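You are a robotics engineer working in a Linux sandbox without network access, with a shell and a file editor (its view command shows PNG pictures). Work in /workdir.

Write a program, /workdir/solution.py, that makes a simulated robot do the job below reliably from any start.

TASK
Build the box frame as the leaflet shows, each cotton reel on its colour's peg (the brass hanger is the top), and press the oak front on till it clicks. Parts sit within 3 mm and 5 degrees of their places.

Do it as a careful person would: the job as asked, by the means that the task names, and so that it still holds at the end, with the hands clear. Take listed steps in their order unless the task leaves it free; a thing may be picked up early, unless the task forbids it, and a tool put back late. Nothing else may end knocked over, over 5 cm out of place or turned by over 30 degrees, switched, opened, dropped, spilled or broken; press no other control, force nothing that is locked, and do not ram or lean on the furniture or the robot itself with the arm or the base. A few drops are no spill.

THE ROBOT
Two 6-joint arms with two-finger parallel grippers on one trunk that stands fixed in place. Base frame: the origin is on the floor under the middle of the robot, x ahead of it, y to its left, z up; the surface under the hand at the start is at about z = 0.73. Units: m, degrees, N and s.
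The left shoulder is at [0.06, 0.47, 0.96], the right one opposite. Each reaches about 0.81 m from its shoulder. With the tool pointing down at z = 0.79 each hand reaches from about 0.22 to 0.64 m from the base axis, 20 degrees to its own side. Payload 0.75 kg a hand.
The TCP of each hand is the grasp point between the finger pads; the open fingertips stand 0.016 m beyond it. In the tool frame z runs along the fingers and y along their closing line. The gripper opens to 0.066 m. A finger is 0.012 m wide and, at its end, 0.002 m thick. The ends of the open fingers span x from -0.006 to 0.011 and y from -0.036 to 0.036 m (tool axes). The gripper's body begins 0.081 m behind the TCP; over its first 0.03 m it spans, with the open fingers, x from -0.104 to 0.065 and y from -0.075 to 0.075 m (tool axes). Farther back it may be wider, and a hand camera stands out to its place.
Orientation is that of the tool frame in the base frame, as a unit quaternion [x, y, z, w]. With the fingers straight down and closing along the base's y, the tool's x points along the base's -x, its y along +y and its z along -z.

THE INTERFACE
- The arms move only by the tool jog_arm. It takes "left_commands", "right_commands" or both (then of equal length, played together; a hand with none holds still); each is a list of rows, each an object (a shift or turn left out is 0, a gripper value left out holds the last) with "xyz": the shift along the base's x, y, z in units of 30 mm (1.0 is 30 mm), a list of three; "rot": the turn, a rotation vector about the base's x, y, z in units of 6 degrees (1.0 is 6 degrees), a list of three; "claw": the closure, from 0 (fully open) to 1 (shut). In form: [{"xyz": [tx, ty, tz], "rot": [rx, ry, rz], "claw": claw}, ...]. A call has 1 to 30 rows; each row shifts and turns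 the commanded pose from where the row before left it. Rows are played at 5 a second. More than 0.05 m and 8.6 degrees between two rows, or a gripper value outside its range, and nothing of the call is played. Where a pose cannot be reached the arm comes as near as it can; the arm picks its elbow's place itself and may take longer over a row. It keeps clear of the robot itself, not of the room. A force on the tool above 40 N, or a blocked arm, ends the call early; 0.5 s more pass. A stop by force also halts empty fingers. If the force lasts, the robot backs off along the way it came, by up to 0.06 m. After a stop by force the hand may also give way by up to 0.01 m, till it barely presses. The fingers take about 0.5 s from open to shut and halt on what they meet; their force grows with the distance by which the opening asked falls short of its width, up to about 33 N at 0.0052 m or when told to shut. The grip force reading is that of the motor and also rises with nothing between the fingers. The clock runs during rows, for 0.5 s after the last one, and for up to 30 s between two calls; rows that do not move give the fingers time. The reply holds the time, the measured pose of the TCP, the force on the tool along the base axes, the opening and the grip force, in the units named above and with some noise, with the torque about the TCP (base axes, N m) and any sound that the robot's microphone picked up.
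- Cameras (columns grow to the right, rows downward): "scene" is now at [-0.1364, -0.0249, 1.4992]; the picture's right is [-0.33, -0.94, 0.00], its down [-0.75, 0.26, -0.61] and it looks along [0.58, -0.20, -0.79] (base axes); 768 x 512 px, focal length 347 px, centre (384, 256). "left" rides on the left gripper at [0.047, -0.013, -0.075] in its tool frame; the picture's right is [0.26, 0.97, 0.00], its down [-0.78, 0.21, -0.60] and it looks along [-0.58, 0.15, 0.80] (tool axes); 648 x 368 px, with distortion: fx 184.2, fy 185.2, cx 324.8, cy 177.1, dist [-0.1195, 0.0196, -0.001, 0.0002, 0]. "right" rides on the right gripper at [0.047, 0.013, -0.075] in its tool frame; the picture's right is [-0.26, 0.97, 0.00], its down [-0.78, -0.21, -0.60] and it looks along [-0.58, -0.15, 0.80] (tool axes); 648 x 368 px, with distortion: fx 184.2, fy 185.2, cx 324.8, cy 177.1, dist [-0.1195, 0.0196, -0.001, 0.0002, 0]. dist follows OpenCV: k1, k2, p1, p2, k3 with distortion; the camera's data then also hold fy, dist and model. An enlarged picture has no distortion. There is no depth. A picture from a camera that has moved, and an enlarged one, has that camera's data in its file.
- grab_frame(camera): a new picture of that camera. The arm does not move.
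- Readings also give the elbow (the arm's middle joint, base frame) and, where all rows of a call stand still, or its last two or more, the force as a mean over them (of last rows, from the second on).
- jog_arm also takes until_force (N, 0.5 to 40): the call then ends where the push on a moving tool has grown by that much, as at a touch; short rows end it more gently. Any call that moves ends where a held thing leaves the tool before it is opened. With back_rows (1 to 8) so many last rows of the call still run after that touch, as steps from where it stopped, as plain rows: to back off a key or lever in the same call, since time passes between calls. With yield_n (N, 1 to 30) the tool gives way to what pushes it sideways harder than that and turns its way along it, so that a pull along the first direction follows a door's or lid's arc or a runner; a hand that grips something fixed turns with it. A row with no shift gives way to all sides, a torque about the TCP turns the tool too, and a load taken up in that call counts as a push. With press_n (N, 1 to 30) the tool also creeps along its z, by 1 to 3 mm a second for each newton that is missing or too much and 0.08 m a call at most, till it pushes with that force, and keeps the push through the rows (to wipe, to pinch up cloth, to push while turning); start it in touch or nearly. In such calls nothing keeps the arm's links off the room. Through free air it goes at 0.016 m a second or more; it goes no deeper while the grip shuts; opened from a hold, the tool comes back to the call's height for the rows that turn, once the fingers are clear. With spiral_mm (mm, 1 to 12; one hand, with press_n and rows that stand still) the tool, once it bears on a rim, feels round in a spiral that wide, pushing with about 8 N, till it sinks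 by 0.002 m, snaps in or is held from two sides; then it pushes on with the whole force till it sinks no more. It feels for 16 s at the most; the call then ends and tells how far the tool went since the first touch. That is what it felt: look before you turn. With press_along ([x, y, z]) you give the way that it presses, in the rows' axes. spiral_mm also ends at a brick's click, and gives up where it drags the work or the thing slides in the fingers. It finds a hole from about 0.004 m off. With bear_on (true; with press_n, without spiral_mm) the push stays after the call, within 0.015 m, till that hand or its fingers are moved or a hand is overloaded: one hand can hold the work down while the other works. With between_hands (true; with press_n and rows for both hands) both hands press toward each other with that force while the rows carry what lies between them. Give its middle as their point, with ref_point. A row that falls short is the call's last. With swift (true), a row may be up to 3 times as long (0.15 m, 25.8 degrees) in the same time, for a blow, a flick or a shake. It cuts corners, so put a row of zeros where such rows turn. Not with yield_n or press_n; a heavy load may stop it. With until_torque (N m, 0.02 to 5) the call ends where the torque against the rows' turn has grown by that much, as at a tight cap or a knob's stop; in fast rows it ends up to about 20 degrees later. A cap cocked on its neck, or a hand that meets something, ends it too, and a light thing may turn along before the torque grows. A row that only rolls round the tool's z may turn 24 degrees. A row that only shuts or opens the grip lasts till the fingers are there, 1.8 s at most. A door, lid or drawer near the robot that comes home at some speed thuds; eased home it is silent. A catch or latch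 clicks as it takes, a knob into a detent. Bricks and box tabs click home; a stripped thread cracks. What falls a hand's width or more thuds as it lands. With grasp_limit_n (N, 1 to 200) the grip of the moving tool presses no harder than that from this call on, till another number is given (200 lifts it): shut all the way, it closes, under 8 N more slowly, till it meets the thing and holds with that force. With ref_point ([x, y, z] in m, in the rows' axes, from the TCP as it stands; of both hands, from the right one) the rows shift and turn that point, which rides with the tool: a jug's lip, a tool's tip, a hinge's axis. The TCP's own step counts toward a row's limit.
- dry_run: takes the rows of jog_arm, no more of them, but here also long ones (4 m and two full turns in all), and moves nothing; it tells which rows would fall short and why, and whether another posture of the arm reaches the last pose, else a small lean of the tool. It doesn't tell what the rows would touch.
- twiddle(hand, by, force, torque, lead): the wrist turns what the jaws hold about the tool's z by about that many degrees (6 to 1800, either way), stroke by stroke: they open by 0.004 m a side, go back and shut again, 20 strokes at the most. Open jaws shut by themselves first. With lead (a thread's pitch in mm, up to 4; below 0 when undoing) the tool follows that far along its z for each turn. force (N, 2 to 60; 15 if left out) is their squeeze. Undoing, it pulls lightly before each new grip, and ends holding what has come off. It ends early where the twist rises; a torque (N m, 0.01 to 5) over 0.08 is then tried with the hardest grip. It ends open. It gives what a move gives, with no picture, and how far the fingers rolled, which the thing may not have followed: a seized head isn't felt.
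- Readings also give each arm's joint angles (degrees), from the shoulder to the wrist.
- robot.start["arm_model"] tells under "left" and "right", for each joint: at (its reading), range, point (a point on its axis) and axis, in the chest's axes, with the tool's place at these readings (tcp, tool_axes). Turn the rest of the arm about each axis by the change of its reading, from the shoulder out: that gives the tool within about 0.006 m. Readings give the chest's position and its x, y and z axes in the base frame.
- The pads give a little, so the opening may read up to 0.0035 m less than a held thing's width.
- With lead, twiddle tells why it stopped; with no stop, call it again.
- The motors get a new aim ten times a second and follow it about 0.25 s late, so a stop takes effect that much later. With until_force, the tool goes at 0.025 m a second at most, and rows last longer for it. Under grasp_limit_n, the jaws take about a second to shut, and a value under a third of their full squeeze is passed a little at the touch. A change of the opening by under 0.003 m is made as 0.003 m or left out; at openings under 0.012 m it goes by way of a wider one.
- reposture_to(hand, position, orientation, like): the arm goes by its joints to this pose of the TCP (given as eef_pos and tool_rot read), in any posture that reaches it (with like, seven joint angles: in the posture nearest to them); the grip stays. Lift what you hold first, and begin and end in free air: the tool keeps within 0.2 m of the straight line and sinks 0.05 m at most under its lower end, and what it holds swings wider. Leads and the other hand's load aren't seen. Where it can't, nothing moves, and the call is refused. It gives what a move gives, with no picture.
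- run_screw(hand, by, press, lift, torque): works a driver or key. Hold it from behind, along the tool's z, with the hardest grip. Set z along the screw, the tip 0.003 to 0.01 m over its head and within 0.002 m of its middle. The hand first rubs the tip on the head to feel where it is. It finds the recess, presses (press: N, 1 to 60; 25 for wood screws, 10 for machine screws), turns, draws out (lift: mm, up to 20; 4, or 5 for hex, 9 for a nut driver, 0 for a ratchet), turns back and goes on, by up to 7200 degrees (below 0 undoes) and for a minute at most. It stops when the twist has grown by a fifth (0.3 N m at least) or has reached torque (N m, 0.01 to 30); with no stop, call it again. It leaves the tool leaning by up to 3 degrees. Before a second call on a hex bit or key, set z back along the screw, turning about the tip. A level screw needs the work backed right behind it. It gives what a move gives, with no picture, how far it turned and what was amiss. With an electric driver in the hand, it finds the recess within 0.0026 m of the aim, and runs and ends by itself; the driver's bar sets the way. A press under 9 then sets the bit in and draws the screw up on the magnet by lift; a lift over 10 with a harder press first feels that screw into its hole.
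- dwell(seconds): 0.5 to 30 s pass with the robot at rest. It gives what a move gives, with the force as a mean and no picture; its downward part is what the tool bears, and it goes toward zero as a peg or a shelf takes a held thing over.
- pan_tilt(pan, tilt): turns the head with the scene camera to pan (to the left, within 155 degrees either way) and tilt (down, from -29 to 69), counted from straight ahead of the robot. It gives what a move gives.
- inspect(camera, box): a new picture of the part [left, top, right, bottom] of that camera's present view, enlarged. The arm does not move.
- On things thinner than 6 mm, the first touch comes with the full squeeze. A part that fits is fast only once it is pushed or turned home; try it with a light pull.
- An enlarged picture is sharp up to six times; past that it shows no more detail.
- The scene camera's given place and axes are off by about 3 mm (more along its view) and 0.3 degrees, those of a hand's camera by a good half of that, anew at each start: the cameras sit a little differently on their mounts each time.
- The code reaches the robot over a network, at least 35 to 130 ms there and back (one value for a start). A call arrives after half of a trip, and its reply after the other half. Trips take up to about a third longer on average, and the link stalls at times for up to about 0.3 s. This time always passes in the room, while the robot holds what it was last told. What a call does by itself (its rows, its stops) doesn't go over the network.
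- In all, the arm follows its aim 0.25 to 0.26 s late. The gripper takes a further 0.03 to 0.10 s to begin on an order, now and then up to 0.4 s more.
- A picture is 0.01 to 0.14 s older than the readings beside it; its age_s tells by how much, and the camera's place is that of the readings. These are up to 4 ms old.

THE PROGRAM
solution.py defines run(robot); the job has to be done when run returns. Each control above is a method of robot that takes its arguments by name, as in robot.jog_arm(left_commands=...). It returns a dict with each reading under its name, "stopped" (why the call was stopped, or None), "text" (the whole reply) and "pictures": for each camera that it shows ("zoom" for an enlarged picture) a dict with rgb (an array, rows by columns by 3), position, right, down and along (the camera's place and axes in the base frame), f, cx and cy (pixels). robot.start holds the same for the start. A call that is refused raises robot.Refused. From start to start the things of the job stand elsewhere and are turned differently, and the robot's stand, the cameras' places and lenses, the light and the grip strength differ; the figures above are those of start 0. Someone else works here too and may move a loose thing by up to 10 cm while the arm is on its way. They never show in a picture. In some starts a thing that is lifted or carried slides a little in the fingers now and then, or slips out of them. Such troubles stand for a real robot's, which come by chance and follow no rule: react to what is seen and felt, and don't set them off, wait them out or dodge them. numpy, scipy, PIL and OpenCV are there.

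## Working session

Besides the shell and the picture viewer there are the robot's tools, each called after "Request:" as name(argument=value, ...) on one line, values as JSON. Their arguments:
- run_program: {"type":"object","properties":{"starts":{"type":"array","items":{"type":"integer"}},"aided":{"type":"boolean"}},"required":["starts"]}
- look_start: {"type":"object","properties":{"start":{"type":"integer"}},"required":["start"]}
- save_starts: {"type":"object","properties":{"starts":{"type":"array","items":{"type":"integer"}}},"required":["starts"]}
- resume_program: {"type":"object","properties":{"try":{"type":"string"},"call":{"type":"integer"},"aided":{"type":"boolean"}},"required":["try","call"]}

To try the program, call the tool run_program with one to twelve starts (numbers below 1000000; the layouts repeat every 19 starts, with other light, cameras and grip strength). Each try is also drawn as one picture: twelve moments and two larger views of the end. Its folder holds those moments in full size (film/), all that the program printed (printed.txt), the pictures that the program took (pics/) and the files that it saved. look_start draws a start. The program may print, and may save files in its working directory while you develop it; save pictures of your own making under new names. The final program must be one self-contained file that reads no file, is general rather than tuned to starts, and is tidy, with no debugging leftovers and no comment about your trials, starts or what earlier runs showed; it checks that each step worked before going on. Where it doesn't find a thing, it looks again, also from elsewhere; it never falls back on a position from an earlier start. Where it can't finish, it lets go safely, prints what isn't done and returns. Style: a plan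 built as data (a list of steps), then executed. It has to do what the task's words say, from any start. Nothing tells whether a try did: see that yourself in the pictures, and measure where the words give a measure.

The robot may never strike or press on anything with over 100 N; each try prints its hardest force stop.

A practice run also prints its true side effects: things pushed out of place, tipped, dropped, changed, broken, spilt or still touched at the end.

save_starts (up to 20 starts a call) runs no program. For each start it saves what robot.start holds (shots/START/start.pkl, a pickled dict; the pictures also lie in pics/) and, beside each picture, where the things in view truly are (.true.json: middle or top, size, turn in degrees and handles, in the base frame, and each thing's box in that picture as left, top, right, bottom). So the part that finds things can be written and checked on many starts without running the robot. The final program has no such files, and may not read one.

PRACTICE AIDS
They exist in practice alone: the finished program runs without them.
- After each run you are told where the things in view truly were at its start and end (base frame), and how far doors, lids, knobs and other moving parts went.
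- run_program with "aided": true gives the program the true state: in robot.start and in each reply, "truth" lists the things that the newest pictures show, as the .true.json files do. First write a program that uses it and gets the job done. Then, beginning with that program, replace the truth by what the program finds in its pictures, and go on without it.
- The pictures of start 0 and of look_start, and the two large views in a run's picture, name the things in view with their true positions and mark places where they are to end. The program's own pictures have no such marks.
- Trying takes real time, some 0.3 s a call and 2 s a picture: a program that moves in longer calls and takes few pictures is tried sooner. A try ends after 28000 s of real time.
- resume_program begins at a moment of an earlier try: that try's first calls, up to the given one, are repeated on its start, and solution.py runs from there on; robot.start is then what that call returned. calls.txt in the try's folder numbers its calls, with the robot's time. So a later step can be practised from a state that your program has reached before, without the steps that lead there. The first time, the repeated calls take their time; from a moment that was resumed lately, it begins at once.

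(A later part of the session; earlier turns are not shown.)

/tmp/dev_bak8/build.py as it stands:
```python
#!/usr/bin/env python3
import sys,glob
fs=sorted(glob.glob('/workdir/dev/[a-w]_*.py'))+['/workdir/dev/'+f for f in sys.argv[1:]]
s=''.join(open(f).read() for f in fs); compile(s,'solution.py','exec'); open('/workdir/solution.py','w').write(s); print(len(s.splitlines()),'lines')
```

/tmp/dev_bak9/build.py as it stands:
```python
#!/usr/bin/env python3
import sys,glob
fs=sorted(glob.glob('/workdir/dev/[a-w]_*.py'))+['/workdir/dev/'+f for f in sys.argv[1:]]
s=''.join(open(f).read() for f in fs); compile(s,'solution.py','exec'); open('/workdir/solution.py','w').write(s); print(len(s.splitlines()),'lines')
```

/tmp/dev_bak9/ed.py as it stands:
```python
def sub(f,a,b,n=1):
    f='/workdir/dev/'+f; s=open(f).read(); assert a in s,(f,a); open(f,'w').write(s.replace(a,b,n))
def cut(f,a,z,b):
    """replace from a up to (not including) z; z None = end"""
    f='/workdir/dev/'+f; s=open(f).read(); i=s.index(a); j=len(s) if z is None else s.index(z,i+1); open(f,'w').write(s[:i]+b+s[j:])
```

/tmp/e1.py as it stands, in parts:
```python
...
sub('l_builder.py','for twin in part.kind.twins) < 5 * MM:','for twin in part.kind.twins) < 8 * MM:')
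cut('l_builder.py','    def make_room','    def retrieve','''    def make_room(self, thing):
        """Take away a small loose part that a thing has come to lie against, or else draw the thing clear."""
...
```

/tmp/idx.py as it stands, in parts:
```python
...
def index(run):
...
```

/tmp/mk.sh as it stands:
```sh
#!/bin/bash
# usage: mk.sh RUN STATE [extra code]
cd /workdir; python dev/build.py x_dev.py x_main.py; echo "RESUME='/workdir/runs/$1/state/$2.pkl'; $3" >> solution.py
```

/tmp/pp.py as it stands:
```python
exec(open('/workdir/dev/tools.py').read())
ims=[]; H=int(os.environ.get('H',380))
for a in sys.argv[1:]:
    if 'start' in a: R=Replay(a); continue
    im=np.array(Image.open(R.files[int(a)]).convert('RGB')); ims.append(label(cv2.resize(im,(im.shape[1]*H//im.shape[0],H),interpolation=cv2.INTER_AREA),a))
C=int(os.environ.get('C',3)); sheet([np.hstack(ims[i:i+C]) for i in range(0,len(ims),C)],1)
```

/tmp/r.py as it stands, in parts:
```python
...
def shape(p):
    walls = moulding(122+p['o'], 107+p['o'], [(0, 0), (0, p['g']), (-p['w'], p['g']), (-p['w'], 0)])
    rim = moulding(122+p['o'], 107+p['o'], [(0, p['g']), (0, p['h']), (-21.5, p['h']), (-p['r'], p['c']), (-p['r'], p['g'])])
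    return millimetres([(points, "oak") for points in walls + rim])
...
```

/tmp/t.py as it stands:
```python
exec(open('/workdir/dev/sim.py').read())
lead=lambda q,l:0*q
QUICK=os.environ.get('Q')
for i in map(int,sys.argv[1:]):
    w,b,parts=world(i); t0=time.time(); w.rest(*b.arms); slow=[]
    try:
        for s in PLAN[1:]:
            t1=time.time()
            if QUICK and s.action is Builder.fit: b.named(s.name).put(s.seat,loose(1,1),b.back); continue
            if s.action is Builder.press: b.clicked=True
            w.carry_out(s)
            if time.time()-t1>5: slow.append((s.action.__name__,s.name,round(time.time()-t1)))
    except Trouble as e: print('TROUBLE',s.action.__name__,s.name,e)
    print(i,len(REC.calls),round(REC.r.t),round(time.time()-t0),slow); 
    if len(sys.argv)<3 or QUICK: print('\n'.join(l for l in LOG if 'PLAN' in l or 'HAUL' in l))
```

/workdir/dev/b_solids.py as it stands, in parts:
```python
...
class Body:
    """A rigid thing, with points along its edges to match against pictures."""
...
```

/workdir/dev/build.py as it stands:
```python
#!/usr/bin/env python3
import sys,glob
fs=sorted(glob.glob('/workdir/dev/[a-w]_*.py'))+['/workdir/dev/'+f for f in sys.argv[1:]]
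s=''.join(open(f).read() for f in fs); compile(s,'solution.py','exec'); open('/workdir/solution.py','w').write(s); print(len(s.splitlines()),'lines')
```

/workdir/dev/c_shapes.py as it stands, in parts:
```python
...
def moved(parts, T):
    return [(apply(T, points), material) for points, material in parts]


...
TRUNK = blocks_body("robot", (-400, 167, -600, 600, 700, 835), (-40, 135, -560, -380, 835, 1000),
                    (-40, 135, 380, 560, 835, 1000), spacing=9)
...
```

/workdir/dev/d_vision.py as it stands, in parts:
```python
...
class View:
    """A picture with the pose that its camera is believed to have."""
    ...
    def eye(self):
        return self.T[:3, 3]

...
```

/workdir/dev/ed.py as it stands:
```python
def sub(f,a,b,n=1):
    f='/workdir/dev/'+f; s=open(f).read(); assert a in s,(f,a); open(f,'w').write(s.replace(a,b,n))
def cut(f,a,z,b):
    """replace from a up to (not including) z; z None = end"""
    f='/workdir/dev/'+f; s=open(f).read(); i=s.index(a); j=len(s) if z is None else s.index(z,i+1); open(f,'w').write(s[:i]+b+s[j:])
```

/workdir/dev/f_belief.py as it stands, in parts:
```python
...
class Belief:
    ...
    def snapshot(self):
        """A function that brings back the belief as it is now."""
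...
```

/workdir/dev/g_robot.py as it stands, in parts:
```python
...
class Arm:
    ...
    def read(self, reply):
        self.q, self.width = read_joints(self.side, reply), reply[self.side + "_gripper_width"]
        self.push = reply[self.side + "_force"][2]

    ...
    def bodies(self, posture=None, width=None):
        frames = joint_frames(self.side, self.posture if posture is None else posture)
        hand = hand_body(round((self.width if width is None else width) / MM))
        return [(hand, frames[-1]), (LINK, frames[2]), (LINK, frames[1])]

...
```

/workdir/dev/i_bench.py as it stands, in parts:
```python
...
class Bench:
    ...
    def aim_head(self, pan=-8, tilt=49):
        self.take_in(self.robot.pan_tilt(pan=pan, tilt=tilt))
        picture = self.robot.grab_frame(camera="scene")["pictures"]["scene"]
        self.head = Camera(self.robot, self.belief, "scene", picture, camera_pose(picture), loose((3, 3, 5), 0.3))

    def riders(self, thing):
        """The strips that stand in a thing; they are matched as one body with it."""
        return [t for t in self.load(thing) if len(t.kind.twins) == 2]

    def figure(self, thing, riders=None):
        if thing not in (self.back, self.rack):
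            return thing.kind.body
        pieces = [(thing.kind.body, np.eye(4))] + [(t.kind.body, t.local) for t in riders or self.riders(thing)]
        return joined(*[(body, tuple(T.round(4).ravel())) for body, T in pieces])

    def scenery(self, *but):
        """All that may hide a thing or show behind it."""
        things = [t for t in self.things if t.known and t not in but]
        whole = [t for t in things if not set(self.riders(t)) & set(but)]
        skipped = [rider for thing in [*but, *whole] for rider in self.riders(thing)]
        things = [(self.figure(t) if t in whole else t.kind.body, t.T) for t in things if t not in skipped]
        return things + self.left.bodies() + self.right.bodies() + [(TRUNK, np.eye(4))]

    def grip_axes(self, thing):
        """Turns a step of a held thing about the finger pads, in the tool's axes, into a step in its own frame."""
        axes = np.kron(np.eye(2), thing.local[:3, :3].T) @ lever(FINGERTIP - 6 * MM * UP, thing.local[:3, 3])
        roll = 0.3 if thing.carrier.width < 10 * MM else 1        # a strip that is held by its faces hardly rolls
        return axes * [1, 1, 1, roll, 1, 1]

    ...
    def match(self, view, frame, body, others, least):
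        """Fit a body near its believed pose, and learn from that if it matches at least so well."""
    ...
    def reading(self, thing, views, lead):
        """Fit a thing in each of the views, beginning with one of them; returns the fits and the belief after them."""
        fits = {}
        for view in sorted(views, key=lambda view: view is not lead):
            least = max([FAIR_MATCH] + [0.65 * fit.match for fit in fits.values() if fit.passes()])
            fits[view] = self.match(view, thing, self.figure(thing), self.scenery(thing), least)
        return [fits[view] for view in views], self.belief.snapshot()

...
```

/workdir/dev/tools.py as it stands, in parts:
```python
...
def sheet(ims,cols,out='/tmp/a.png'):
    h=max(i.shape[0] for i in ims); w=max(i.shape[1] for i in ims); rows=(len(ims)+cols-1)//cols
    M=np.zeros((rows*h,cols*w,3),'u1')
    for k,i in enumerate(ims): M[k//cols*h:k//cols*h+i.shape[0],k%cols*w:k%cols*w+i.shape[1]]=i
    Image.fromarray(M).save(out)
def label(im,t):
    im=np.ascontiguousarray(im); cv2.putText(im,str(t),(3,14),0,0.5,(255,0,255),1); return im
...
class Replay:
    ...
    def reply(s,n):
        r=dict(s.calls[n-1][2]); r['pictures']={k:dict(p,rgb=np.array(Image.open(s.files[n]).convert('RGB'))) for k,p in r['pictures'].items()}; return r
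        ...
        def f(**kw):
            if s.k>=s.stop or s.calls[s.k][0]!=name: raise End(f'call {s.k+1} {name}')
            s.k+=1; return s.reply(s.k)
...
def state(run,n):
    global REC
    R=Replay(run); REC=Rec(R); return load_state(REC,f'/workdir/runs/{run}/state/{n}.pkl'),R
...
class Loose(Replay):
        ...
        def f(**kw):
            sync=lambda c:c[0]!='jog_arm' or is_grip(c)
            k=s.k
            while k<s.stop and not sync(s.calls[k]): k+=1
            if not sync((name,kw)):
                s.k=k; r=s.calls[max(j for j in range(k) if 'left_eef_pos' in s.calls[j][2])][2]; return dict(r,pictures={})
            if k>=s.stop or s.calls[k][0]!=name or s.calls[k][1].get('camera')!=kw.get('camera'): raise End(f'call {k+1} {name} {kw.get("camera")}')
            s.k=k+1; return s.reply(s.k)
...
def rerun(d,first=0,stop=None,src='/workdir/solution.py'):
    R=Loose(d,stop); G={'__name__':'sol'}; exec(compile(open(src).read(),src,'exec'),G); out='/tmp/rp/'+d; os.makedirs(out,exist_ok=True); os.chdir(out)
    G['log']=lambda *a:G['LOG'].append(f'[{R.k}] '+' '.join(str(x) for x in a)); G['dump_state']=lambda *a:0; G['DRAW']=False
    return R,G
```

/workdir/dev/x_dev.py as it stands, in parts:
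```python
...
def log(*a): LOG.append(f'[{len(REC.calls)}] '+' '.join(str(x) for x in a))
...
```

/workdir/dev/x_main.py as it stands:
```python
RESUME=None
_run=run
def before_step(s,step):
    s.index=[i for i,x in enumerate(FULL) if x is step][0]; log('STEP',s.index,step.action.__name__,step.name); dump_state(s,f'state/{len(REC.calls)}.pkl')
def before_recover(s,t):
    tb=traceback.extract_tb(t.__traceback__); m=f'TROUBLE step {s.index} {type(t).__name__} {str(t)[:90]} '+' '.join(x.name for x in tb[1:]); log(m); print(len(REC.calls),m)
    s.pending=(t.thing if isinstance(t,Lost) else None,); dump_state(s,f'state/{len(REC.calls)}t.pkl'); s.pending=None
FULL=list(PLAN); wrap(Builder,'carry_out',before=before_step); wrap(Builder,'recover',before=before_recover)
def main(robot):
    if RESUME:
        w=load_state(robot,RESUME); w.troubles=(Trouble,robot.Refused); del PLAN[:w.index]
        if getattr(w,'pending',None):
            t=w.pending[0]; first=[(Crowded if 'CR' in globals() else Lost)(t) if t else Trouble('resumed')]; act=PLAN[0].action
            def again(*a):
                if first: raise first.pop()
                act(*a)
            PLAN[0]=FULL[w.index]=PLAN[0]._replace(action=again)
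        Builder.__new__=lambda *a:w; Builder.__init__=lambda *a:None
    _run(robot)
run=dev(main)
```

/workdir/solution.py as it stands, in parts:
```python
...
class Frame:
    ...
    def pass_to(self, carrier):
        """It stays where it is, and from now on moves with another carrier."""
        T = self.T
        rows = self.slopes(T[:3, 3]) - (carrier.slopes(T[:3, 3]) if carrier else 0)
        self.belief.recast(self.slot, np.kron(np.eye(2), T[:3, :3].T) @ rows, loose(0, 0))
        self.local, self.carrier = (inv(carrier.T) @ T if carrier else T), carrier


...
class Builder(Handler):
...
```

```bash
cd /workdir; python - <<'E'
s=open('/tmp/e1.py').read()
s=s[:s.index("cut('l_builder.py','    def make_room'")]+'''sub('l_builder.py','if isinstance(trouble, Crowded):','if isinstance(trouble, Crowded) and trouble.thing.carrier is not bench.back:')
'''
exec(s)
E
grep -n "class Crowded" -B14 -A6 dev/*.py | head -50; python dev/build.py; python /tmp/lint.py; python dev/build.py x_dev.py x_main.py; nproc; cat > /tmp/rr2.py <<'E'
exec(open('/workdir/dev/tools.py').read())
R,G=rerun(sys.argv[1],0,int(sys.argv[2]) if len(sys.argv)>2 else None)
try: G['run'](R)
except BaseException as e: print(sys.argv[1],type(e).__name__,e)
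open('/tmp/rp/'+sys.argv[1]+'/log2.txt','w').write('\n'.join(G['LOG']))
E
time (ls runs | grep 053_ | OMP_NUM_THREADS=1 OPENBLAS_NUM_THREADS=1 timeout 560 xargs -P $(nproc) -n1 python /tmp/rr2.py 2>&1 | cut -c1-150)
```

```text
dev/a_geom.py-26-
dev/a_geom.py-27-class Awkward(Trouble):
dev/a_geom.py-28-    """A thing lies, or is held, so that it cannot be brought where it should go."""
dev/a_geom.py-29-
dev/a_geom.py-30-
dev/a_geom.py-31-class Lost(Trouble):
dev/a_geom.py-32-    """A thing is not where it was believed to be."""
dev/a_geom.py-33-    words = "the {} is not where it was"
dev/a_geom.py-34-
dev/a_geom.py-35-    def __init__(self, thing):
dev/a_geom.py-36-        super().__init__(self.words.format(thing.name))
dev/a_geom.py-37-        self.thing = thing
dev/a_geom.py-38-
dev/a_geom.py-39-
dev/a_geom.py:40:class Crowded(Lost):
dev/a_geom.py-41-    """Something is in the way of the fingers."""
dev/a_geom.py-42-    words = "the fingers cannot get at the {}"
dev/a_geom.py-43-
dev/a_geom.py-44-
dev/a_geom.py-45-class Missing(Lost):
dev/a_geom.py-46-    """A search from all sides has not found a thing."""
2181 lines
unused def run
2293 lines
2
34 TROUBLE step 2 Lost the red reel is not where it was fit mount fetch pick_up take seize approach
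calls 652 real 345 cpu 341
053_start155 End call 639 inspect scene
55 TROUBLE step 3 Lost the orange reel is not where it was fit mount fetch pick_up take seize approach glance
929 TROUBLE step 22 Trouble the left hand cannot reach that far press slide reach
calls 930 real 372 cpu 368
053_start154 End call 906 inspect right
real	9m20.016s
user	11m48.073s
sys	0m1.659s
```

```bash
cd /workdir; grep -n "^\[638\]" /tmp/rp/053_start155/log2.txt | cut -c1-170; cat > /tmp/cmp.py <<'E'
import re,sys,numpy as np
def rd(f):
    d={}
    for l in open(f):
        m=re.match(r'\[(\d+)\]\s+obs (.*?) (True|False|None) (.*?) \[',l)
        if not m: continue
        v=re.findall(r'([slr])\.(\d\d)n(\d+)(-?)',m[4].split('|')[0])
        v=[((100 if x[1]=='00' and int(x[2])>0 else int(x[1])),int(x[2])) for x in v]
        d[int(m[1]),m[2]]=(max([a for a,n in v if n>12] or [0]),m[3],len(v))
    return d
for r in sys.argv[1:]:
    a,b=rd(f'runs/{r}/log.txt'),rd(f'/tmp/rp/{r}/log2.txt')
    ks=[k for k in a if k in b and ('divider' in k[1] or 'lining' in k[1])]
    print(r,len(ks),np.mean([a[k][0] for k in ks]),np.mean([b[k][0] for k in ks]))
    print(' ; '.join(f'{k[0]} {k[1]} v{a[k][2]} {a[k][0]}>{b[k][0]}' for k in ks if abs(a[k][0]-b[k][0])>7 or a[k][1]!=b[k][1]))
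E
python /tmp/cmp.py 053_start155 053_start154; grep -n "TROUBLE\|STEP 2[0-9]" runs/053_start154/log.txt; tail -22 /tmp/rp/053_start154/log2.txt | cut -c1-170; pkill -f rr2.py
```

```text
557:[638]   obs back True s.78n128 l.60n242 r.68n374|s.81n130 l.62n250 r.68n376|l.60n242 s.78n128 r.68n374|r.69n375 s.77n128 l.60n243 [ 0.  0.  0. -0. -0. -0.]
558:[638]   obs top lining True s.00n0- l.70n10- r.95n73 [ 0.  -0.  -0.   0.  -0.1  0.1]
559:[638]   obs bottom lining True s.00n30 l.78n21 r.92n56 [ 0.4 -0.1 -0.1  0.  -0.   0. ]
560:[638]   obs left lining True s.00n0- l.97n37 r.00n49 [-0.   0.  -0.  -0.   0.1 -0. ]
561:[638]   obs right lining True s.00n9- l.00n63 r.93n82 [-0.2  0.1 -0.  -0.  -0.1  0. ]
562:[638]   obs upper long divider True s.00n0- l.64n97 r.28n29-|s.00n0- l.66n103 r.27n23-|l.66n103 s.00n0- r.27n23-|r.46n43 s.00n0- l.57n67 [ 0.2  0.1 -0.1 -0.3 -0.1  0.
563:[638]   obs lower long divider True s.00n0- l.44n76 r.34n41-|s.00n0- l.44n65 r.36n37-|l.44n65 s.00n0- r.36n37-|r.42n51 s.00n0- l.03n5- [-0.1 -0.3  0.   0.2  0.1  0. ]
564:[638]   obs left short divider True s.77n6- l.88n85 r.63n44|s.77n6- l.93n86 r.69n48|l.93n86 s.67n6- r.69n48|r.79n60 s.00n0- l.89n85 [ 0.  -0.2  0.1 -0.3 -0.1 -0.1]
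565:[638]   obs right short divider True s.00n0- l.81n92 r.64n56|s.00n0- l.81n86 r.61n56|l.81n86 s.00n0- r.61n56|r.69n64 s.00n0- l.81n91 [-0.1  0.   0.1  0.4 -0.1  0. ]
566:[638] STEP 20 line_up oak front
053_start155 79 86.9367088607595 86.77215189873418
540 lower long divider v1 83>73 ; 542 lower long divider v1 86>70 ; 573 left short divider v1 88>64 ; 575 left short divider v1 72>61 ; 604 upper long divider v3 78>86 ; 604 lower long divider v3 70>79 ; 604 left short divider v3 74>95 ; 608 right short divider v1 87>55 ; 610 right short divider v1 91>58 ; 638 lower long divider v3 23>44 ; 638 left short divider v3 67>88 ; 638 right short divider v3 59>81
053_start154 103 89.76699029126213 90.8252427184466
577 left short divider v1 80>58 ; 579 left short divider v1 86>73 ; 655 left short divider v3 70>87 ; 661 right short divider v1 80>68 ; 702 left short divider v3 72>91 ; 702 right short divider v3 67>83 ; 707 left short divider v3 61>83 ; 707 right short divider v3 60>80 ; 764 left short divider v3 61>96 ; 764 right short divider v3 65>92
75:[57] TROUBLE step 3 Lost the orange reel is not where it was fit mount fetch pick_up take seize approach glance
588:[702] STEP 20 line_up oak front
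666:[764] STEP 21 draw_on oak front
823:[883] STEP 22 press oak front
833:[903] STEP 23 check oak front
[875]   obs back True l.75n131|l.74n131 [ 0.  0.  0.  0.  0. -0.]
[875]   obs oak front True l.71n157|l.65n148 [-0.1 -0.9 -1.1 -0.1 -0.   0.1]
[875]   TOW err [-1.1  0.4  1.  -0.1  0.2 -0. ] slip [-1.1 -0.4 -0.5 -0.4 -0.2 -0. ] rel [ 1.2  1.1 18.5  0.2 -3.4 -0. ] back [ 420.7 -163.3]
[877]   obs back True s.79n290|s.80n282 [-0.  0. -0. -0.  0. -0.]
[877]   obs oak front True s.94n265 [-1.3 -0.9  0.3 -0.1 -0.3  0.1]
[878]   obs back True l.66n92|l.65n96 [-0. -0.  0.  0. -0. -0.]
[878]   obs oak front True l.73n177|l.73n179 [ 0.1  0.8  0.7  0.2  0.3 -0.1]
[878]   TOW err [ 0.  -0.7  1.   0.   0.1 -0. ] slip [ 0.2 -0.4 -0.1 -0.  -0.3 -0.2] rel [ 0.3 -0.  11.   0.1 -0.  -0. ] back [ 420.7 -163.3]
[879]   grip right 43.6 0.0436
[883]   obs back True s.79n353 l.68n144 r.81n264|s.78n351 l.67n145 r.81n268|l.69n151 s.79n351 r.81n268|r.82n269 s.78n349 l.68n143 [-0. -0. -0.  0. -0. -0.]
[883]   obs oak front True s.83n388 l.86n253 r.78n160 [-0.2  0.   0.1  0.   0.1 -0.1]
[883]   MISFIT draw_on oak front 1.8 [ 0.1  0.  -1.4  0.1  0.1 -0. ]
[883] STEP 22 press oak front
[885]   obs oak front True r.99n125 [ 0. -0.  0. -0.  0. -0.]
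[886]   settled [ -0.5  -0.7   0.2  -0.4  -0.2 -15.1]
[887]   obs oak front True r.99n111 [ 0. -0.  0.  0.  0.  0.]
[889]   settled [  0.6  -1.1  -0.6  -0.2   0.3 -15.1]
[890]   obs oak front True l.72n22|l.76n22 [-0.  0.  0.  0. -0.  0.]
[891]   settled [-1.4 -0.   5.  -0.3  0.1 -0.1]
[892]   obs oak front True l.93n78 [ 0.  0.  0.  0.  0. -0.]
[905]   settled [ 77.  355.7 202.1 -30.   26.2  54.5]
[905] TROUBLE step 22 Trouble the left hand cannot reach that far press slide reach
```

```bash
cd /workdir; python - <<'E'
exec(open('/workdir/dev/tools.py').read())
R=Replay('053_start155')
ims=[]
for n,box in ((637,(180,130,460,260)),(638,(200,100,420,290)),(645,None),(646,None),(647,None)):
    im=np.array(Image.open(R.files[n]).convert('RGB'))
    if n==637: print(im[165:205:2,250].tolist())
    if box: im=im[box[1]:box[3],box[0]:box[2]]
    s=420/im.shape[0]; ims.append(label(cv2.resize(im,None,fx=s,fy=s,interpolation=cv2.INTER_CUBIC)[:420],str(n)))
sheet([np.hstack(ims[:2]),np.hstack(ims[2:])],1)
E
```

```text
[[35, 29, 22], [40, 34, 26], [43, 37, 28], [44, 38, 28], [51, 42, 35], [44, 37, 28], [53, 38, 27], [83, 56, 41], [88, 60, 42], [88, 60, 42], [88, 60, 43], [85, 61, 45], [68, 47, 33], [69, 52, 37], [59, 45, 30], [59, 47, 37], [38, 31, 24], [36, 30, 23], [40, 34, 27], [42, 37, 27]]
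```

View /tmp/a.png

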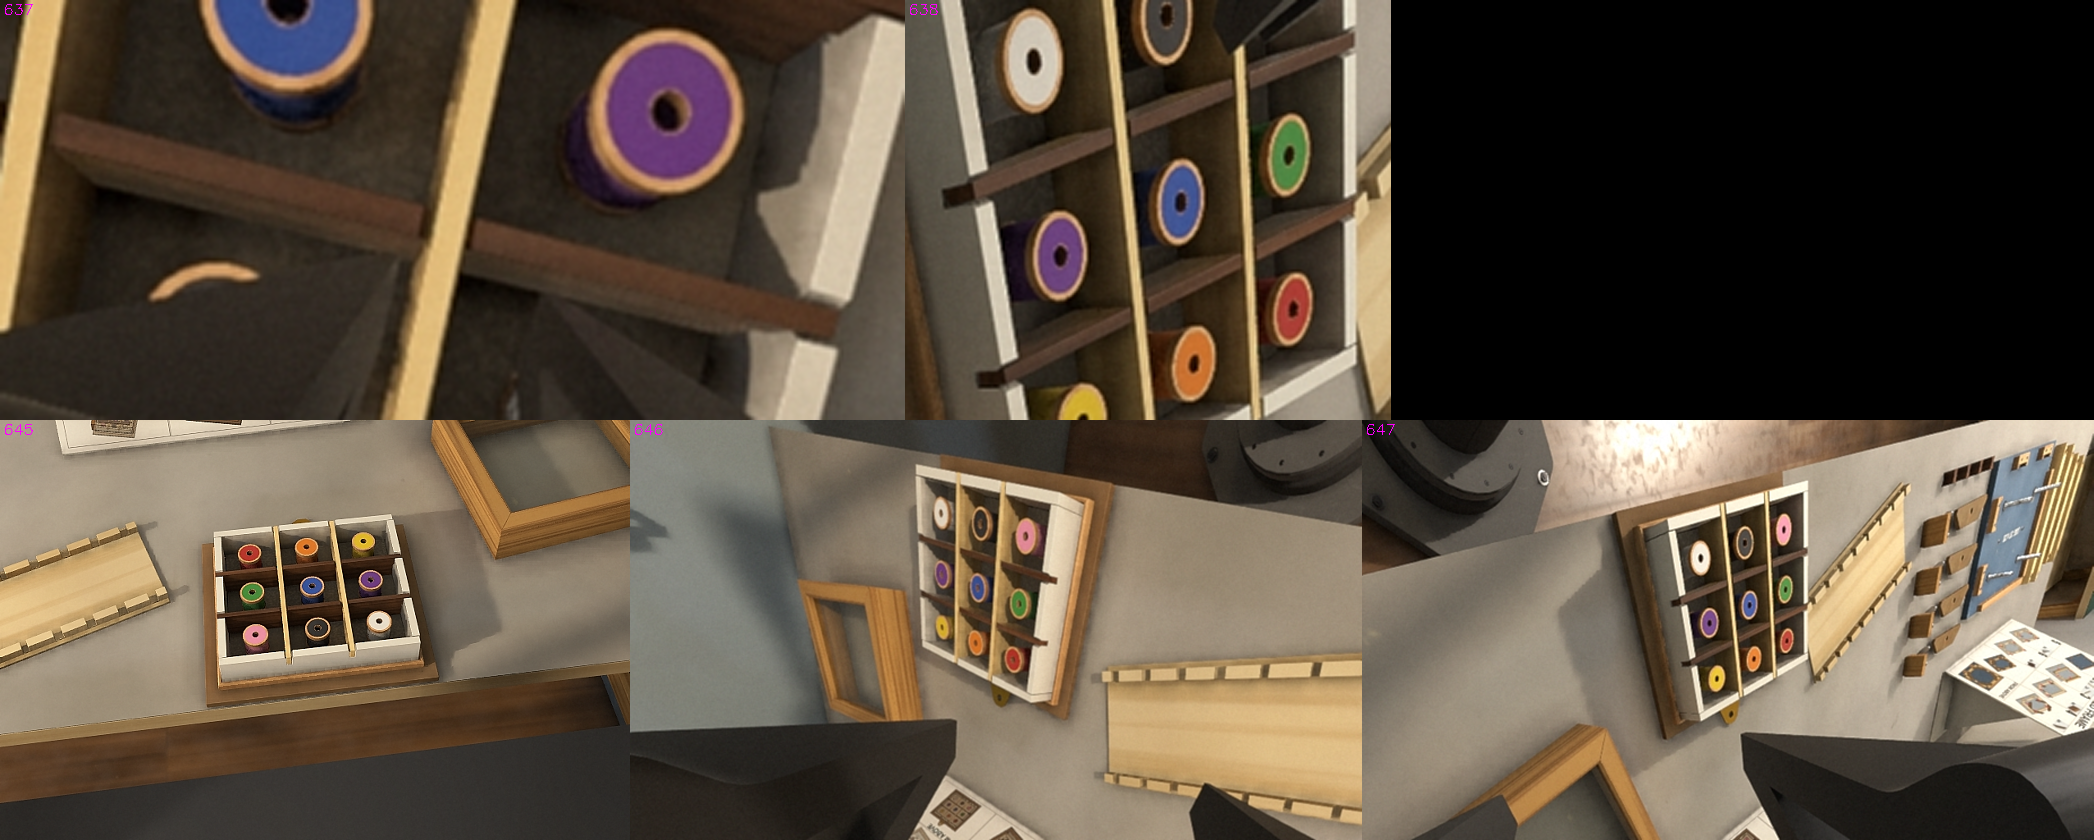

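```bash
cd /workdir; python - <<'E'
exec(open('/workdir/dev/ed.py').read())
cut('i_bench.py','    def scenery(self','    def grip_axes','''    def scenery(self, *but):
        """All that may hide a thing or show behind it. Right beside a strip, the rack is in full shade."""
        shaded = [self.rack] if set(self.riders(self.rack)) & set(but) else []
        things = [(t.kind.body if t in shaded else self.figure(t), t.T) for t in self.things if t.known and t not in but]
        return things + self.left.bodies() + self.right.bodies() + [(TRUNK, np.eye(4))]

''')
E
sed -n 1,39p dev/tools.py; cat > /tmp/fe.py <<'E'
exec(open('/workdir/dev/tools.py').read())
import re
FS={'0.1n':lambda n:.1*n,'.017n2':lambda n:.017*n*n,'.021n2':lambda n:.021*n*n}
@lru_cache(200)
def j2(key,strips,*pieces):
    whole = Body([part for body, T in pieces for part in moved(body.parts, np.reshape(T, (4, 4)))])
    for solid in whole.solids: solid.colour -= {"felt": FS[key](strips), "rack": 0.045 * (strips - 8)}.get(solid.material, 0)
    return whole
res={}
for run in sys.argv[1:]:
    st={int(m[2]):int(m[1]) for m in re.finditer(r'\[(\d+)\] STEP (\d+)',open(f'runs/{run}/log.txt').read())}
    for k in (18,19,20,21):
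        if k not in st and k!=20: continue
        n=st.get(k,638); w,R=state(run,n if k in st else '638t'); b=w.bench
        cams={c.name:c for c in (b.head,b.left.camera,b.right.camera)}
        views=[View(R.reply(i)['pictures']['zoom'],cams[R.calls[i-1][1]['camera']]) for i in (n-2,n-1,n)]
        undo=b.belief.snapshot()
        for key in FS:
            joined=lambda *a:j2(key,*a); undo(); row=[]
            for t in [b.back,*b.riders(b.back)]:
                fits,_=b.reading(t,views,views[0]); row.append(max([f.match for f in fits if f.count>12] or [0]))
            res.setdefault((k,key),[]).append([row[0],min(row[1:5]),min(row[5:7]),min(row[7:] or [1])])
np.set_printoptions(precision=2)
for k,v in res.items(): print(k,np.mean(v,0),np.min(v,0))
E
export OMP_NUM_THREADS=1 OPENBLAS_NUM_THREADS=1; python /tmp/fe.py 053_start15{4,5,9} 053_start16{0,1,2} > /tmp/o1 2>&1 & python /tmp/fe.py 053_start16{3,4,5,6,7,8} > /tmp/o2 2>&1; wait; cat /tmp/o1 /tmp/o2
```

```text
import sys,pickle,json,glob,os,time
from PIL import Image
for f in sorted(glob.glob('/workdir/dev/[a-w]_*.py')): exec(compile(open(f).read(),f,'exec'))
exec(open('/workdir/dev/par.py').read())
np.set_printoptions(precision=2,suppress=True,linewidth=200)
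def load(f):
    f=f[:-4] if f.endswith('.png') else f
    p=json.load(open(f+'.json')); p['rgb']=np.array(Image.open(f+'.png').convert('RGB')); return p
def draw(view,items,sc=2,crop=None):
    im=cv2.resize(np.clip(view.rgb,0,255).astype('u1'),None,fx=sc,fy=sc,interpolation=cv2.INTER_CUBIC)
    for it in items:
        if isinstance(it,Fit):
            if not hasattr(it,'edges'): continue
            pts,good=it.edges.at,it.good
        elif isinstance(it,Edges): pts,good=it.at,np.full(len(it.at),2)
        else: pts,good=np.atleast_2d(it),np.full(len(np.atleast_2d(it)),2)
        for p,g in zip(pts,good):
            u,v=np.rint((p+0.5)*sc-0.5).astype(int)
            if 0<=u<im.shape[1]-1 and 0<=v<im.shape[0]-1: im[v:v+(2 if sc>1 else 1),u:u+(2 if sc>1 else 1)]=[(255,0,0),(0,255,0),(0,255,255)][int(g)]
    if crop: im=im[int(crop[1]*sc):int(crop[3]*sc),int(crop[0]*sc):int(crop[2]*sc)]
    return im
def sheet(ims,cols,out='/tmp/a.png'):
    h=max(i.shape[0] for i in ims); w=max(i.shape[1] for i in ims); rows=(len(ims)+cols-1)//cols
    M=np.zeros((rows*h,cols*w,3),'u1')
    for k,i in enumerate(ims): M[k//cols*h:k//cols*h+i.shape[0],k%cols*w:k%cols*w+i.shape[1]]=i
    Image.fromarray(M).save(out)
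def label(im,t):
    im=np.ascontiguousarray(im); cv2.putText(im,str(t),(3,14),0,0.5,(255,0,255),1); return im
U=np.array([1e3]*3+[1/DEG]*3)
def rd(r,h): return pose(r[h+'_eef_pos'],Rotation.from_quat(r[h+'_tool_rot']).as_rotvec())
def untint(t): return np.clip(np.exp(t@np.linalg.inv(WEIGH_COLOUR*[2.2,3.4,3.4]))-25,0,255).astype('u1')
def render(view,scene,step=1):
    u,v=np.meshgrid(np.arange(0,view.size[0],step),np.arange(0,view.size[1],step))
    return np.clip(np.exp(cast(view.eye,view.rays(np.stack([u,v],-1).reshape(-1,2)),scene)[1]),0,255).astype('u1').reshape(*u.shape,3)
class End(BaseException): pass
class Replay:
    Refused=type('Refused',(Exception,),{})
    def __init__(s,d,stop=None):
        s.d=glob.glob(f'/workdir/runs/{d}*')[0] if not os.path.isdir(f'/workdir/runs/{d}') else f'/workdir/runs/{d}'; s.start,s.calls=pickle.load(open(s.d+'/rec.pkl','rb')); s.k=0; s.stop=stop or len(s.calls)
Traceback (most recent call last):
  File "/tmp/fe.py", line 14, in <module>
    n=st.get(k,638); w,R=state(run,n if k in st else '638t'); b=w.bench
                         ~~~~~^^^^^^^^^^^^^^^^^^^^^^^^^^^^^^
  File "<string>", line 76, in state
NameError: name 'Rec' is not defined. Did you mean: 'res'?
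Traceback (most recent call last):
  File "/tmp/fe.py", line 14, in <module>
    n=st.get(k,638); w,R=state(run,n if k in st else '638t'); b=w.bench
                         ~~~~~^^^^^^^^^^^^^^^^^^^^^^^^^^^^^^
  File "<string>", line 76, in state
NameError: name 'Rec' is not defined. Did you mean: 'res'?
```

```bash
cd /workdir; sed -i "1a exec(open('/workdir/dev/x_dev.py').read()); DRAW=False; FULL=list(PLAN)" /tmp/fe.py; export OMP_NUM_THREADS=1 OPENBLAS_NUM_THREADS=1; python /tmp/fe.py 053_start15{4,5,9} 053_start16{0,1,2} > /tmp/o1 2>&1 & python /tmp/fe.py 053_start16{3,4,5,6,7,8} > /tmp/o2 2>&1; wait; cat /tmp/o1 /tmp/o2
```

```text
(18, '0.1n') [0.79 0.96 0.84 1.  ] [0.76 0.94 0.76 1.  ]
(18, '.017n2') [0.79 0.97 0.84 1.  ] [0.76 0.94 0.77 1.  ]
(18, '.021n2') [0.79 0.97 0.85 1.  ] [0.75 0.94 0.78 1.  ]
(19, '0.1n') [0.82 0.97 0.79 0.84] [0.71 0.86 0.62 0.74]
(19, '.017n2') [0.82 0.97 0.8  0.85] [0.7  0.86 0.65 0.76]
(19, '.021n2') [0.81 0.97 0.77 0.82] [0.7  0.86 0.63 0.68]
(20, '0.1n') [0.76 0.96 0.69 0.79] [0.64 0.91 0.44 0.73]
(20, '.017n2') [0.75 0.96 0.73 0.72] [0.61 0.93 0.53 0.62]
(20, '.021n2') [0.74 0.96 0.65 0.7 ] [0.6  0.91 0.41 0.61]
(21, '0.1n') [0.78 0.95 0.76 0.79] [0.69 0.85 0.59 0.65]
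(21, '.017n2') [0.77 0.94 0.77 0.77] [0.68 0.83 0.67 0.64]
(21, '.021n2') [0.76 0.94 0.71 0.77] [0.66 0.83 0.61 0.65]
(18, '0.1n') [0.86 0.96 0.8  1.  ] [0.83 0.93 0.72 1.  ]
(18, '.017n2') [0.86 0.96 0.8  1.  ] [0.83 0.93 0.74 1.  ]
(18, '.021n2') [0.86 0.96 0.81 1.  ] [0.84 0.93 0.77 1.  ]
(19, '0.1n') [0.85 0.97 0.85 0.85] [0.79 0.87 0.76 0.8 ]
(19, '.017n2') [0.85 0.97 0.85 0.84] [0.79 0.87 0.75 0.74]
(19, '.021n2') [0.84 0.97 0.84 0.83] [0.79 0.87 0.75 0.7 ]
(20, '0.1n') [0.84 0.93 0.74 0.79] [0.78 0.79 0.55 0.7 ]
(20, '.017n2') [0.83 0.93 0.77 0.77] [0.76 0.79 0.6  0.66]
(20, '.021n2') [0.81 0.93 0.72 0.76] [0.73 0.79 0.62 0.66]
(21, '0.1n') [0.77 0.83 0.76 0.83] [0.63 0.65 0.52 0.72]
(21, '.017n2') [0.75 0.83 0.73 0.81] [0.62 0.65 0.41 0.66]
(21, '.021n2') [0.73 0.83 0.69 0.79] [0.6  0.65 0.41 0.67]
```

```bash
cd /workdir; python dev/build.py; python /tmp/lint.py; /tmp/mk.sh 053_start155 638t; cat >> solution.py <<'E'
_ret=Builder.retrieve; ONCE=[1]
def ret(s,p):
    _ret(s,p); print('retrieve',p.name,'seated' if p.carrier is s.bench.back else 'loose')
    if ONCE: ONCE.pop(); p.pass_to(None)
Builder.retrieve=ret
E
```

```text
2182 lines
unused def run
i_bench.py:80:        things = [(t.kind.body if t in shaded else self.figure(t), t.T) for t in self.things if t.known and t not in but]
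2294 lines
```

Request:
resume_program(try="053_start155", call=638)

```text
start 155: the program ran to its end; ended at 1966 s after 348 calls; force stops 0; side effects: none; picture: runs/054_start155/film.png
truly, at the start (base frame, m): box frame back middle [0.524, -0.053, 0.749], turned -90.0 degrees; long lining strip middle [0.497, 0.144, 0.757], turned 20.0 degrees; long lining strip middle [0.485, 0.178, 0.757], turned 20.0 degrees; short lining strip middle [0.473, 0.212, 0.757], turned 20.0 degrees; short lining strip middle [0.461, 0.245, 0.757], turned 20.0 degrees; long divider middle [0.448, 0.279, 0.752], turned 20.0 degrees; long divider middle [0.436, 0.313, 0.752], turned 20.0 degrees; short divider middle [0.424, 0.347, 0.752], turned 20.0 degrees; short divider middle [0.412, 0.381, 0.752], turned 20.0 degrees; red cotton reel middle [0.337, -0.506, 0.744], turned -113.0 degrees; orange cotton reel middle [0.408, -0.385, 0.744], turned -90.0 degrees; yellow cotton reel middle [0.331, -0.307, 0.744], turned -78.0 degrees; green cotton reel middle [0.401, -0.435, 0.744], turned -81.0 degrees; blue cotton reel middle [0.358, -0.161, 0.744], turned -144.0 degrees; purple cotton reel middle [0.401, -0.281, 0.744], turned -66.0 degrees; pink cotton reel middle [0.364, -0.368, 0.744], turned -89.0 degrees
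truly, at the end (base frame, m): box frame back middle [0.432, -0.17, 0.749], turned -90.0 degrees; long lining strip middle [0.501, -0.17, 0.761], turned -90.0 degrees; long lining strip middle [0.333, -0.172, 0.761], turned 91.0 degrees; short lining strip middle [0.416, -0.072, 0.761], turned 0.0 degrees; short lining strip middle [0.418, -0.27, 0.761], turned -179.0 degrees; long divider middle [0.445, -0.171, 0.766], turned 91.0 degrees; long divider middle [0.39, -0.171, 0.766], turned 91.0 degrees; short divider middle [0.417, -0.139, 0.766], turned -179.0 degrees; short divider middle [0.417, -0.204, 0.766], turned -179.0 degrees; red cotton reel middle [0.471, -0.105, 0.764], turned 51.0 degrees; orange cotton reel middle [0.472, -0.17, 0.764], turned 2.0 degrees; yellow cotton reel middle [0.473, -0.235, 0.764], turned 162.0 degrees; green cotton reel middle [0.417, -0.105, 0.764], turned 8.0 degrees; blue cotton reel middle [0.417, -0.17, 0.764], turned -24.0 degrees; purple cotton reel middle [0.418, -0.236, 0.764], turned 99.0 degrees; pink cotton reel middle [0.362, -0.106, 0.764], turned -179.0 degrees
0 TROUBLE step 19 Lost the lower long divider is not where it was again
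retrieve lower long divider seated
35 TROUBLE step 19 Lost the back is not where it was g recover mount set_down fetch pick_up take seize approach
48 TROUBLE step 19 Lost the left short divider is not where it was g recover mount set_down fetch pick_up take seize approach
retrieve left short divider loose
69 TROUBLE step 19 Lost the lower long divider is not where it was g recover mount fetch pick_up take seize approach
retrieve lower long divider loose
120 TROUBLE step 19 Lost the right short divider is not where it was g recover mount fetch pick_up take seize approach glance
retrieve right short divider seated
131 TROUBLE step 19 Lost the left short divider is not where it was g recover mount fetch pick_up take seize approach
retrieve left short divider loose
138 TROUBLE step 19 Crowded the fingers cannot get at the left short divider g recover mount fetch g transfer
retrieve left short divider seated
The box frame is built, and its front has clicked home.
calls 348 real 1181 cpu 463
```

```bash
cd /workdir; grep -v "fingers\|settled" runs/054_start155/log.txt | awk -F'[][]' '$2<=70' | cut -c1-170; H=300 C=4 python /tmp/pp.py 054_start155 22 23 24 33 34 35 46 47 52 53 54 68
```

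```text
[0] STEP 19 again right short divider
[0] TROUBLE step 19 Lost the lower long divider is not where it was again
[1]   grip left 25.8 0.0257
[5]   grip left 66.0 0.0659
[6]   grip right 66.0 0.0661
[9] FALLEN lower long divider True [383.8 -43.9 765.8  -9.4  -0.   90.9] []
[9] PLAN right short divider right c0.2 tip[ 0.  0. -2.] lean-10 cam180 | None | right c0.0 tip[ 0.  0. -2.] lean-10 cam180
[12]   obs back True s.81n438 [-0. -0.  0. -0. -0. -0.]
[12]   obs oak front True s.79n104|s.79n104 [ 0.  0.  0.  0. -0. -0.]
[13]   obs back True r.60n158|r.57n155 [-0.1  0.   0.  -0.  -0.  -0. ]
[13]   obs right short divider True r.48n55|r.75n82 [ 0.2 -1.   1.2 -3.  -0.7 -0. ]
[15]   obs back True r.52n271|r.55n277 [-0.  0. -0. -0.  0.  0.]
[15]   obs right short divider True r.65n78|r.64n76 [ 0.2  0.  -0.7  0.1 -0.3  0.1]
[19]   grip right 0.0 0.0038
[25]   obs right short divider True s.73n114 l.49n78 r.00n55|s.65n106 l.45n76 r.98n55|l.50n79 s.66n102 r.95n54|r.97n53 s.67n109 l.42n66- [ 0.3 -0.2 -0.8  0.4  0.4  0. ]
[28]   LOWER -1.7 [-3.4 -0.6 -1.7 -0.1  0.5  0. ] [-6.3, -0.6, 10.1]
[29]   grip right 23.8 0.0238
[30] PLAN left short divider right c0.3 tip[ 0.  0. -2.] lean10 cam180 | None | right c0.0 tip[ 0.  0. -2.] lean10 cam180
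[33]   obs back True s.79n283|s.80n284 [-0.2  0.  -0.  -0.   0.  -0. ]
[33]   obs rack True s.90n275 [-0. -0.  0.  0.  0.  0.]
[34]   obs back None r.41n126-|r.41n123- [0. 0. 0. 0. 0. 0.]
[34]   obs left short divider False r.02n3-|r.06n5- [0. 0. 0. 0. 0. 0.]
[35]   obs left short divider False s.08n5-|s.16n5- [0. 0. 0. 0. 0. 0.]
[35] TROUBLE step 19 Lost the back is not where it was g recover mount set_down fetch pick_up take seize approach
[36]   grip right 28.7 0.0288
[40]   grip right 66.0 0.0659
[43]   obs back True s.64n322|s.64n322 [ 0.  -0.1 -0.   0.   0.   0. ]
[43] FIND back True [408.7 -42.5 730.    0.    0.  -89.6]
[43] PLAN left short divider right c0.3 tip[ 0.  0. -2.] lean10 cam180 | None | right c0.0 tip[ 0.  0. -2.] lean10 cam180
[46]   obs rack True s.91n282 [ 0. -0.  0. -0.  0.  0.]
[47]   obs back True r.44n116|r.44n115 [ 0.  -0.2  0.   0.   0.  -0. ]
[47]   obs left short divider False r.03n3-|r.01n1- [0. 0. 0. 0. 0. 0.]
[48]   obs left short divider False s.18n10-|s.26n8- [0. 0. 0. 0. 0. 0.]
[48] TROUBLE step 19 Lost the left short divider is not where it was g recover mount set_down fetch pick_up take seize approach
[49]   grip right 28.5 0.0286
[53]   grip right 66.0 0.0655
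[56] FALLEN left short divider False [ 408.2   -9.9  766.1   -0.     0.  -179.6] []
[59] FALLEN left short divider False [ 408.3  -10.   766.1   -0.     0.  -179.5] []
[62] FALLEN left short divider False [ 408.3  -10.   766.1   -0.     0.  -179.5] []
[65] FALLEN left short divider True [ 322.4 -400.   743.3   -3.3   -0.5   60.4] []
[65] PLAN lower long divider right c0.1 tip[-45.   0.  -2.] lean10 cam180 | None | right c0.0 tip[-45.   0.  -2.] lean10 cam180
[67]   obs rack True s.92n301 [ 0. -0.  0. -0.  0. -0.]
[68]   obs lower long divider False r.00n0-|r.00n0- [0. 0. 0. 0. 0. 0.]
[69]   obs lower long divider False s.10n12-|s.13n14- [0. 0. 0. 0. 0. 0.]
[69] TROUBLE step 19 Lost the lower long divider is not where it was g recover mount fetch pick_up take seize approach
[70]   grip right 28.7 0.0286Traceback (most recent call last):
  File "/tmp/pp.py", line 5, in <module>
    im=np.array(Image.open(R.files[int(a)]).convert('RGB')); ims.append(label(cv2.resize(im,(im.shape[1]*H//im.shape[0],H),interpolation=cv2.INTER_AREA),a))
                           ~~~~~~~^^^^^^^^
KeyError: 22
```

View /tmp/a.png

```text
The path /tmp/a.png does not exist. Please provide a valid path.
```

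```bash
cd /workdir; H=300 C=3 python /tmp/pp.py 054_start155 15 25 34 23 33 54; grep -v "fingers\|settled" runs/054_start155/log.txt | awk -F'[][]' '$2>=70 && $2<=160' | grep -v "obs" | cut -c1-170
```

```text
[70]   grip right 28.7 0.0286
[73]   grip right 66.0 0.0657
[76] FALLEN lower long divider False [381.1 -43.7 765.9   0.    0.  -89.5] []
[79] FALLEN lower long divider False [381.1 -43.7 765.9   0.    0.  -89.5] []
[82] FALLEN lower long divider False [381.1 -43.7 765.9   0.    0.  -89.5] []
[85] FALLEN lower long divider True [ 336.8 -439.4  745.1    4.4   -0.3  150.6] []
[85] PLAN lower long divider right c0.0 tip[ 0.  0. -2.] lean10 cam-0 | None | right c0.8 tip[ 0.  0. -2.] lean10 cam-0
[93]   grip right 0.0 0.0038
[110]   LOWER -0.7 [ 0.3  1.3 -0.7 -0.2  0.1 -0. ] [1.4, -1.3, 7.0]
[111]   grip right 12.5 0.0128
[115]   MISFIT confirm lower long divider 1.6 [ 0.2 -0.8 -0.  -2.3 -0.   0.1]
[118] PLAN left short divider right c0.3 tip[ 0.  0. -2.] lean10 cam180 | None | right c0.0 tip[ 0.  0. -2.] lean10 cam180
[120] TROUBLE step 19 Lost the right short divider is not where it was g recover mount fetch pick_up take seize approach glance
[121]   grip right 28.7 0.0288
[124]   grip right 66.0 0.0659
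[127] FALLEN right short divider True [408.8 -74.1 766.2  -1.9  -0.3   0.8] []
[127] PLAN left short divider right c0.3 tip[ 0.  0. -2.] lean10 cam180 | None | right c0.0 tip[ 0.  0. -2.] lean10 cam180
[131] TROUBLE step 19 Lost the left short divider is not where it was g recover mount fetch pick_up take seize approach
[132]   grip right 29.1 0.029
[135]   grip right 66.0 0.0661
[138] FALLEN left short divider True [ 471.4 -346.4  748.6    2.2   -0.2  100. ] []
[141] FALLEN left short divider True [408.2  -9.4 766.2  -0.5  -0.1   0.4] []
[141] STEP 20 line_up oak front
[144] HAUL oak front right c0.0 tip[110.    0.   46.5] lean-0 cam90 12 [-160.5  -87.    -0.1    0.    -0.1   -9.8]
[152]   grip right 0.0 0.0238
[155]   TOW err [ 3.4  1.1 -0.1  0.   0.   0.1] slip [ 1.1  0.5  0.8 -0.1 -0.   0.1] rel [ 327.9  170.3   -0.     0.1   -0.2 -170.4] back [408.5 -42.1]
[158]   TOW err [ 1.7 -0.1 -0.  -0.   0.   0.9] slip [ 0.9  0.5  0.5 -0.4  0.1 -0.3] rel [ 331.7  163.7   -0.     0.1   -0.2 -169.9] back [408.5 -42.1]
```

View /tmp/a.png

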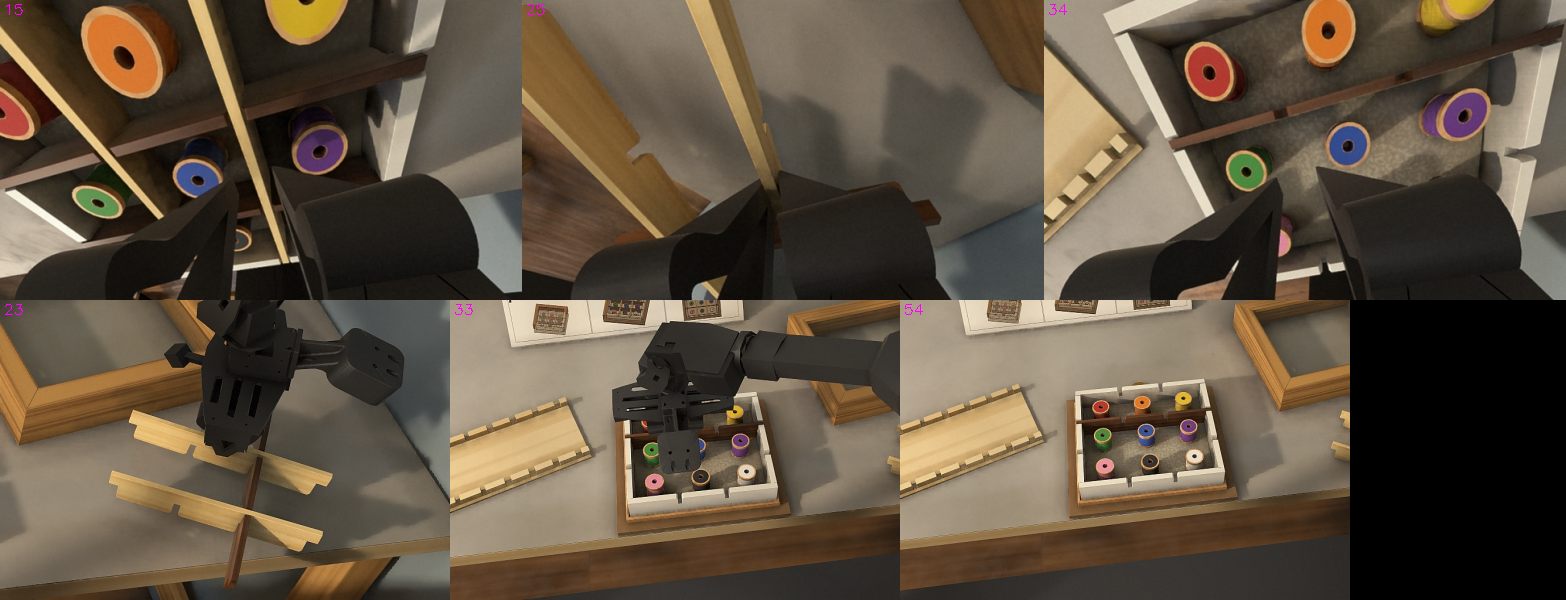

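```bash
cd /workdir; python - <<'E'
exec(open('/workdir/dev/ed.py').read())
cut('i_bench.py','    def scenery(self','    def grip_axes','''    def scenery(self, *but):
        """All that may hide a thing or show behind it. Right beside a strip, the rack is in full shade."""
        shaded = [self.rack] if set(self.riders(self.rack)) & set(but) else []
        things = [(t.kind.body if t in shaded else self.figure(t), t.T)
                  for t in self.things if t.known and t not in but]
        return things + self.left.bodies() + self.right.bodies() + [(TRUNK, np.eye(4))]

''')
E
python dev/build.py; python /tmp/lint.py; timeout 500 python /tmp/t.py 3 | tail -5; cp solution.py /tmp/sol_055.py; grep -n "pickle\|open(\|truth\|print(" solution.py
```

```text
2183 lines
unused def run
[230] PLAN lower long divider left c0.0 tip[15.  0. -2.] lean10 cam180 | None | left c0.3 tip[15.  0. -2.] lean10 cam180
[245] PLAN left short divider left c0.0 tip[ 0.  0. -2.] lean10 cam180 | None | left c0.6 tip[ 0.  0. -2.] lean10 cam180
[261] PLAN right short divider left c0.0 tip[45.  0.  4.] lean30 cam180 | None | left c2.4 tip[45.  0.  4.] lean30 cam180
[280] HAUL oak front right c0.0 tip[110.    0.   46.5] lean-0 cam90 11 [-155.2  -79.7    0.1   -0.    -0.    -9.4]
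[293] HAUL back right c0.2 tip[32.5  0.  34. ] lean-10 cam-90 7 [  10.  -112.6    0.     0.     0.     0. ]
2181:            print(f"Stopped: {trouble}. Not done: {', '.join(undone)}.")
2183:    print("The box frame is built, and its front has clicked home.")
```

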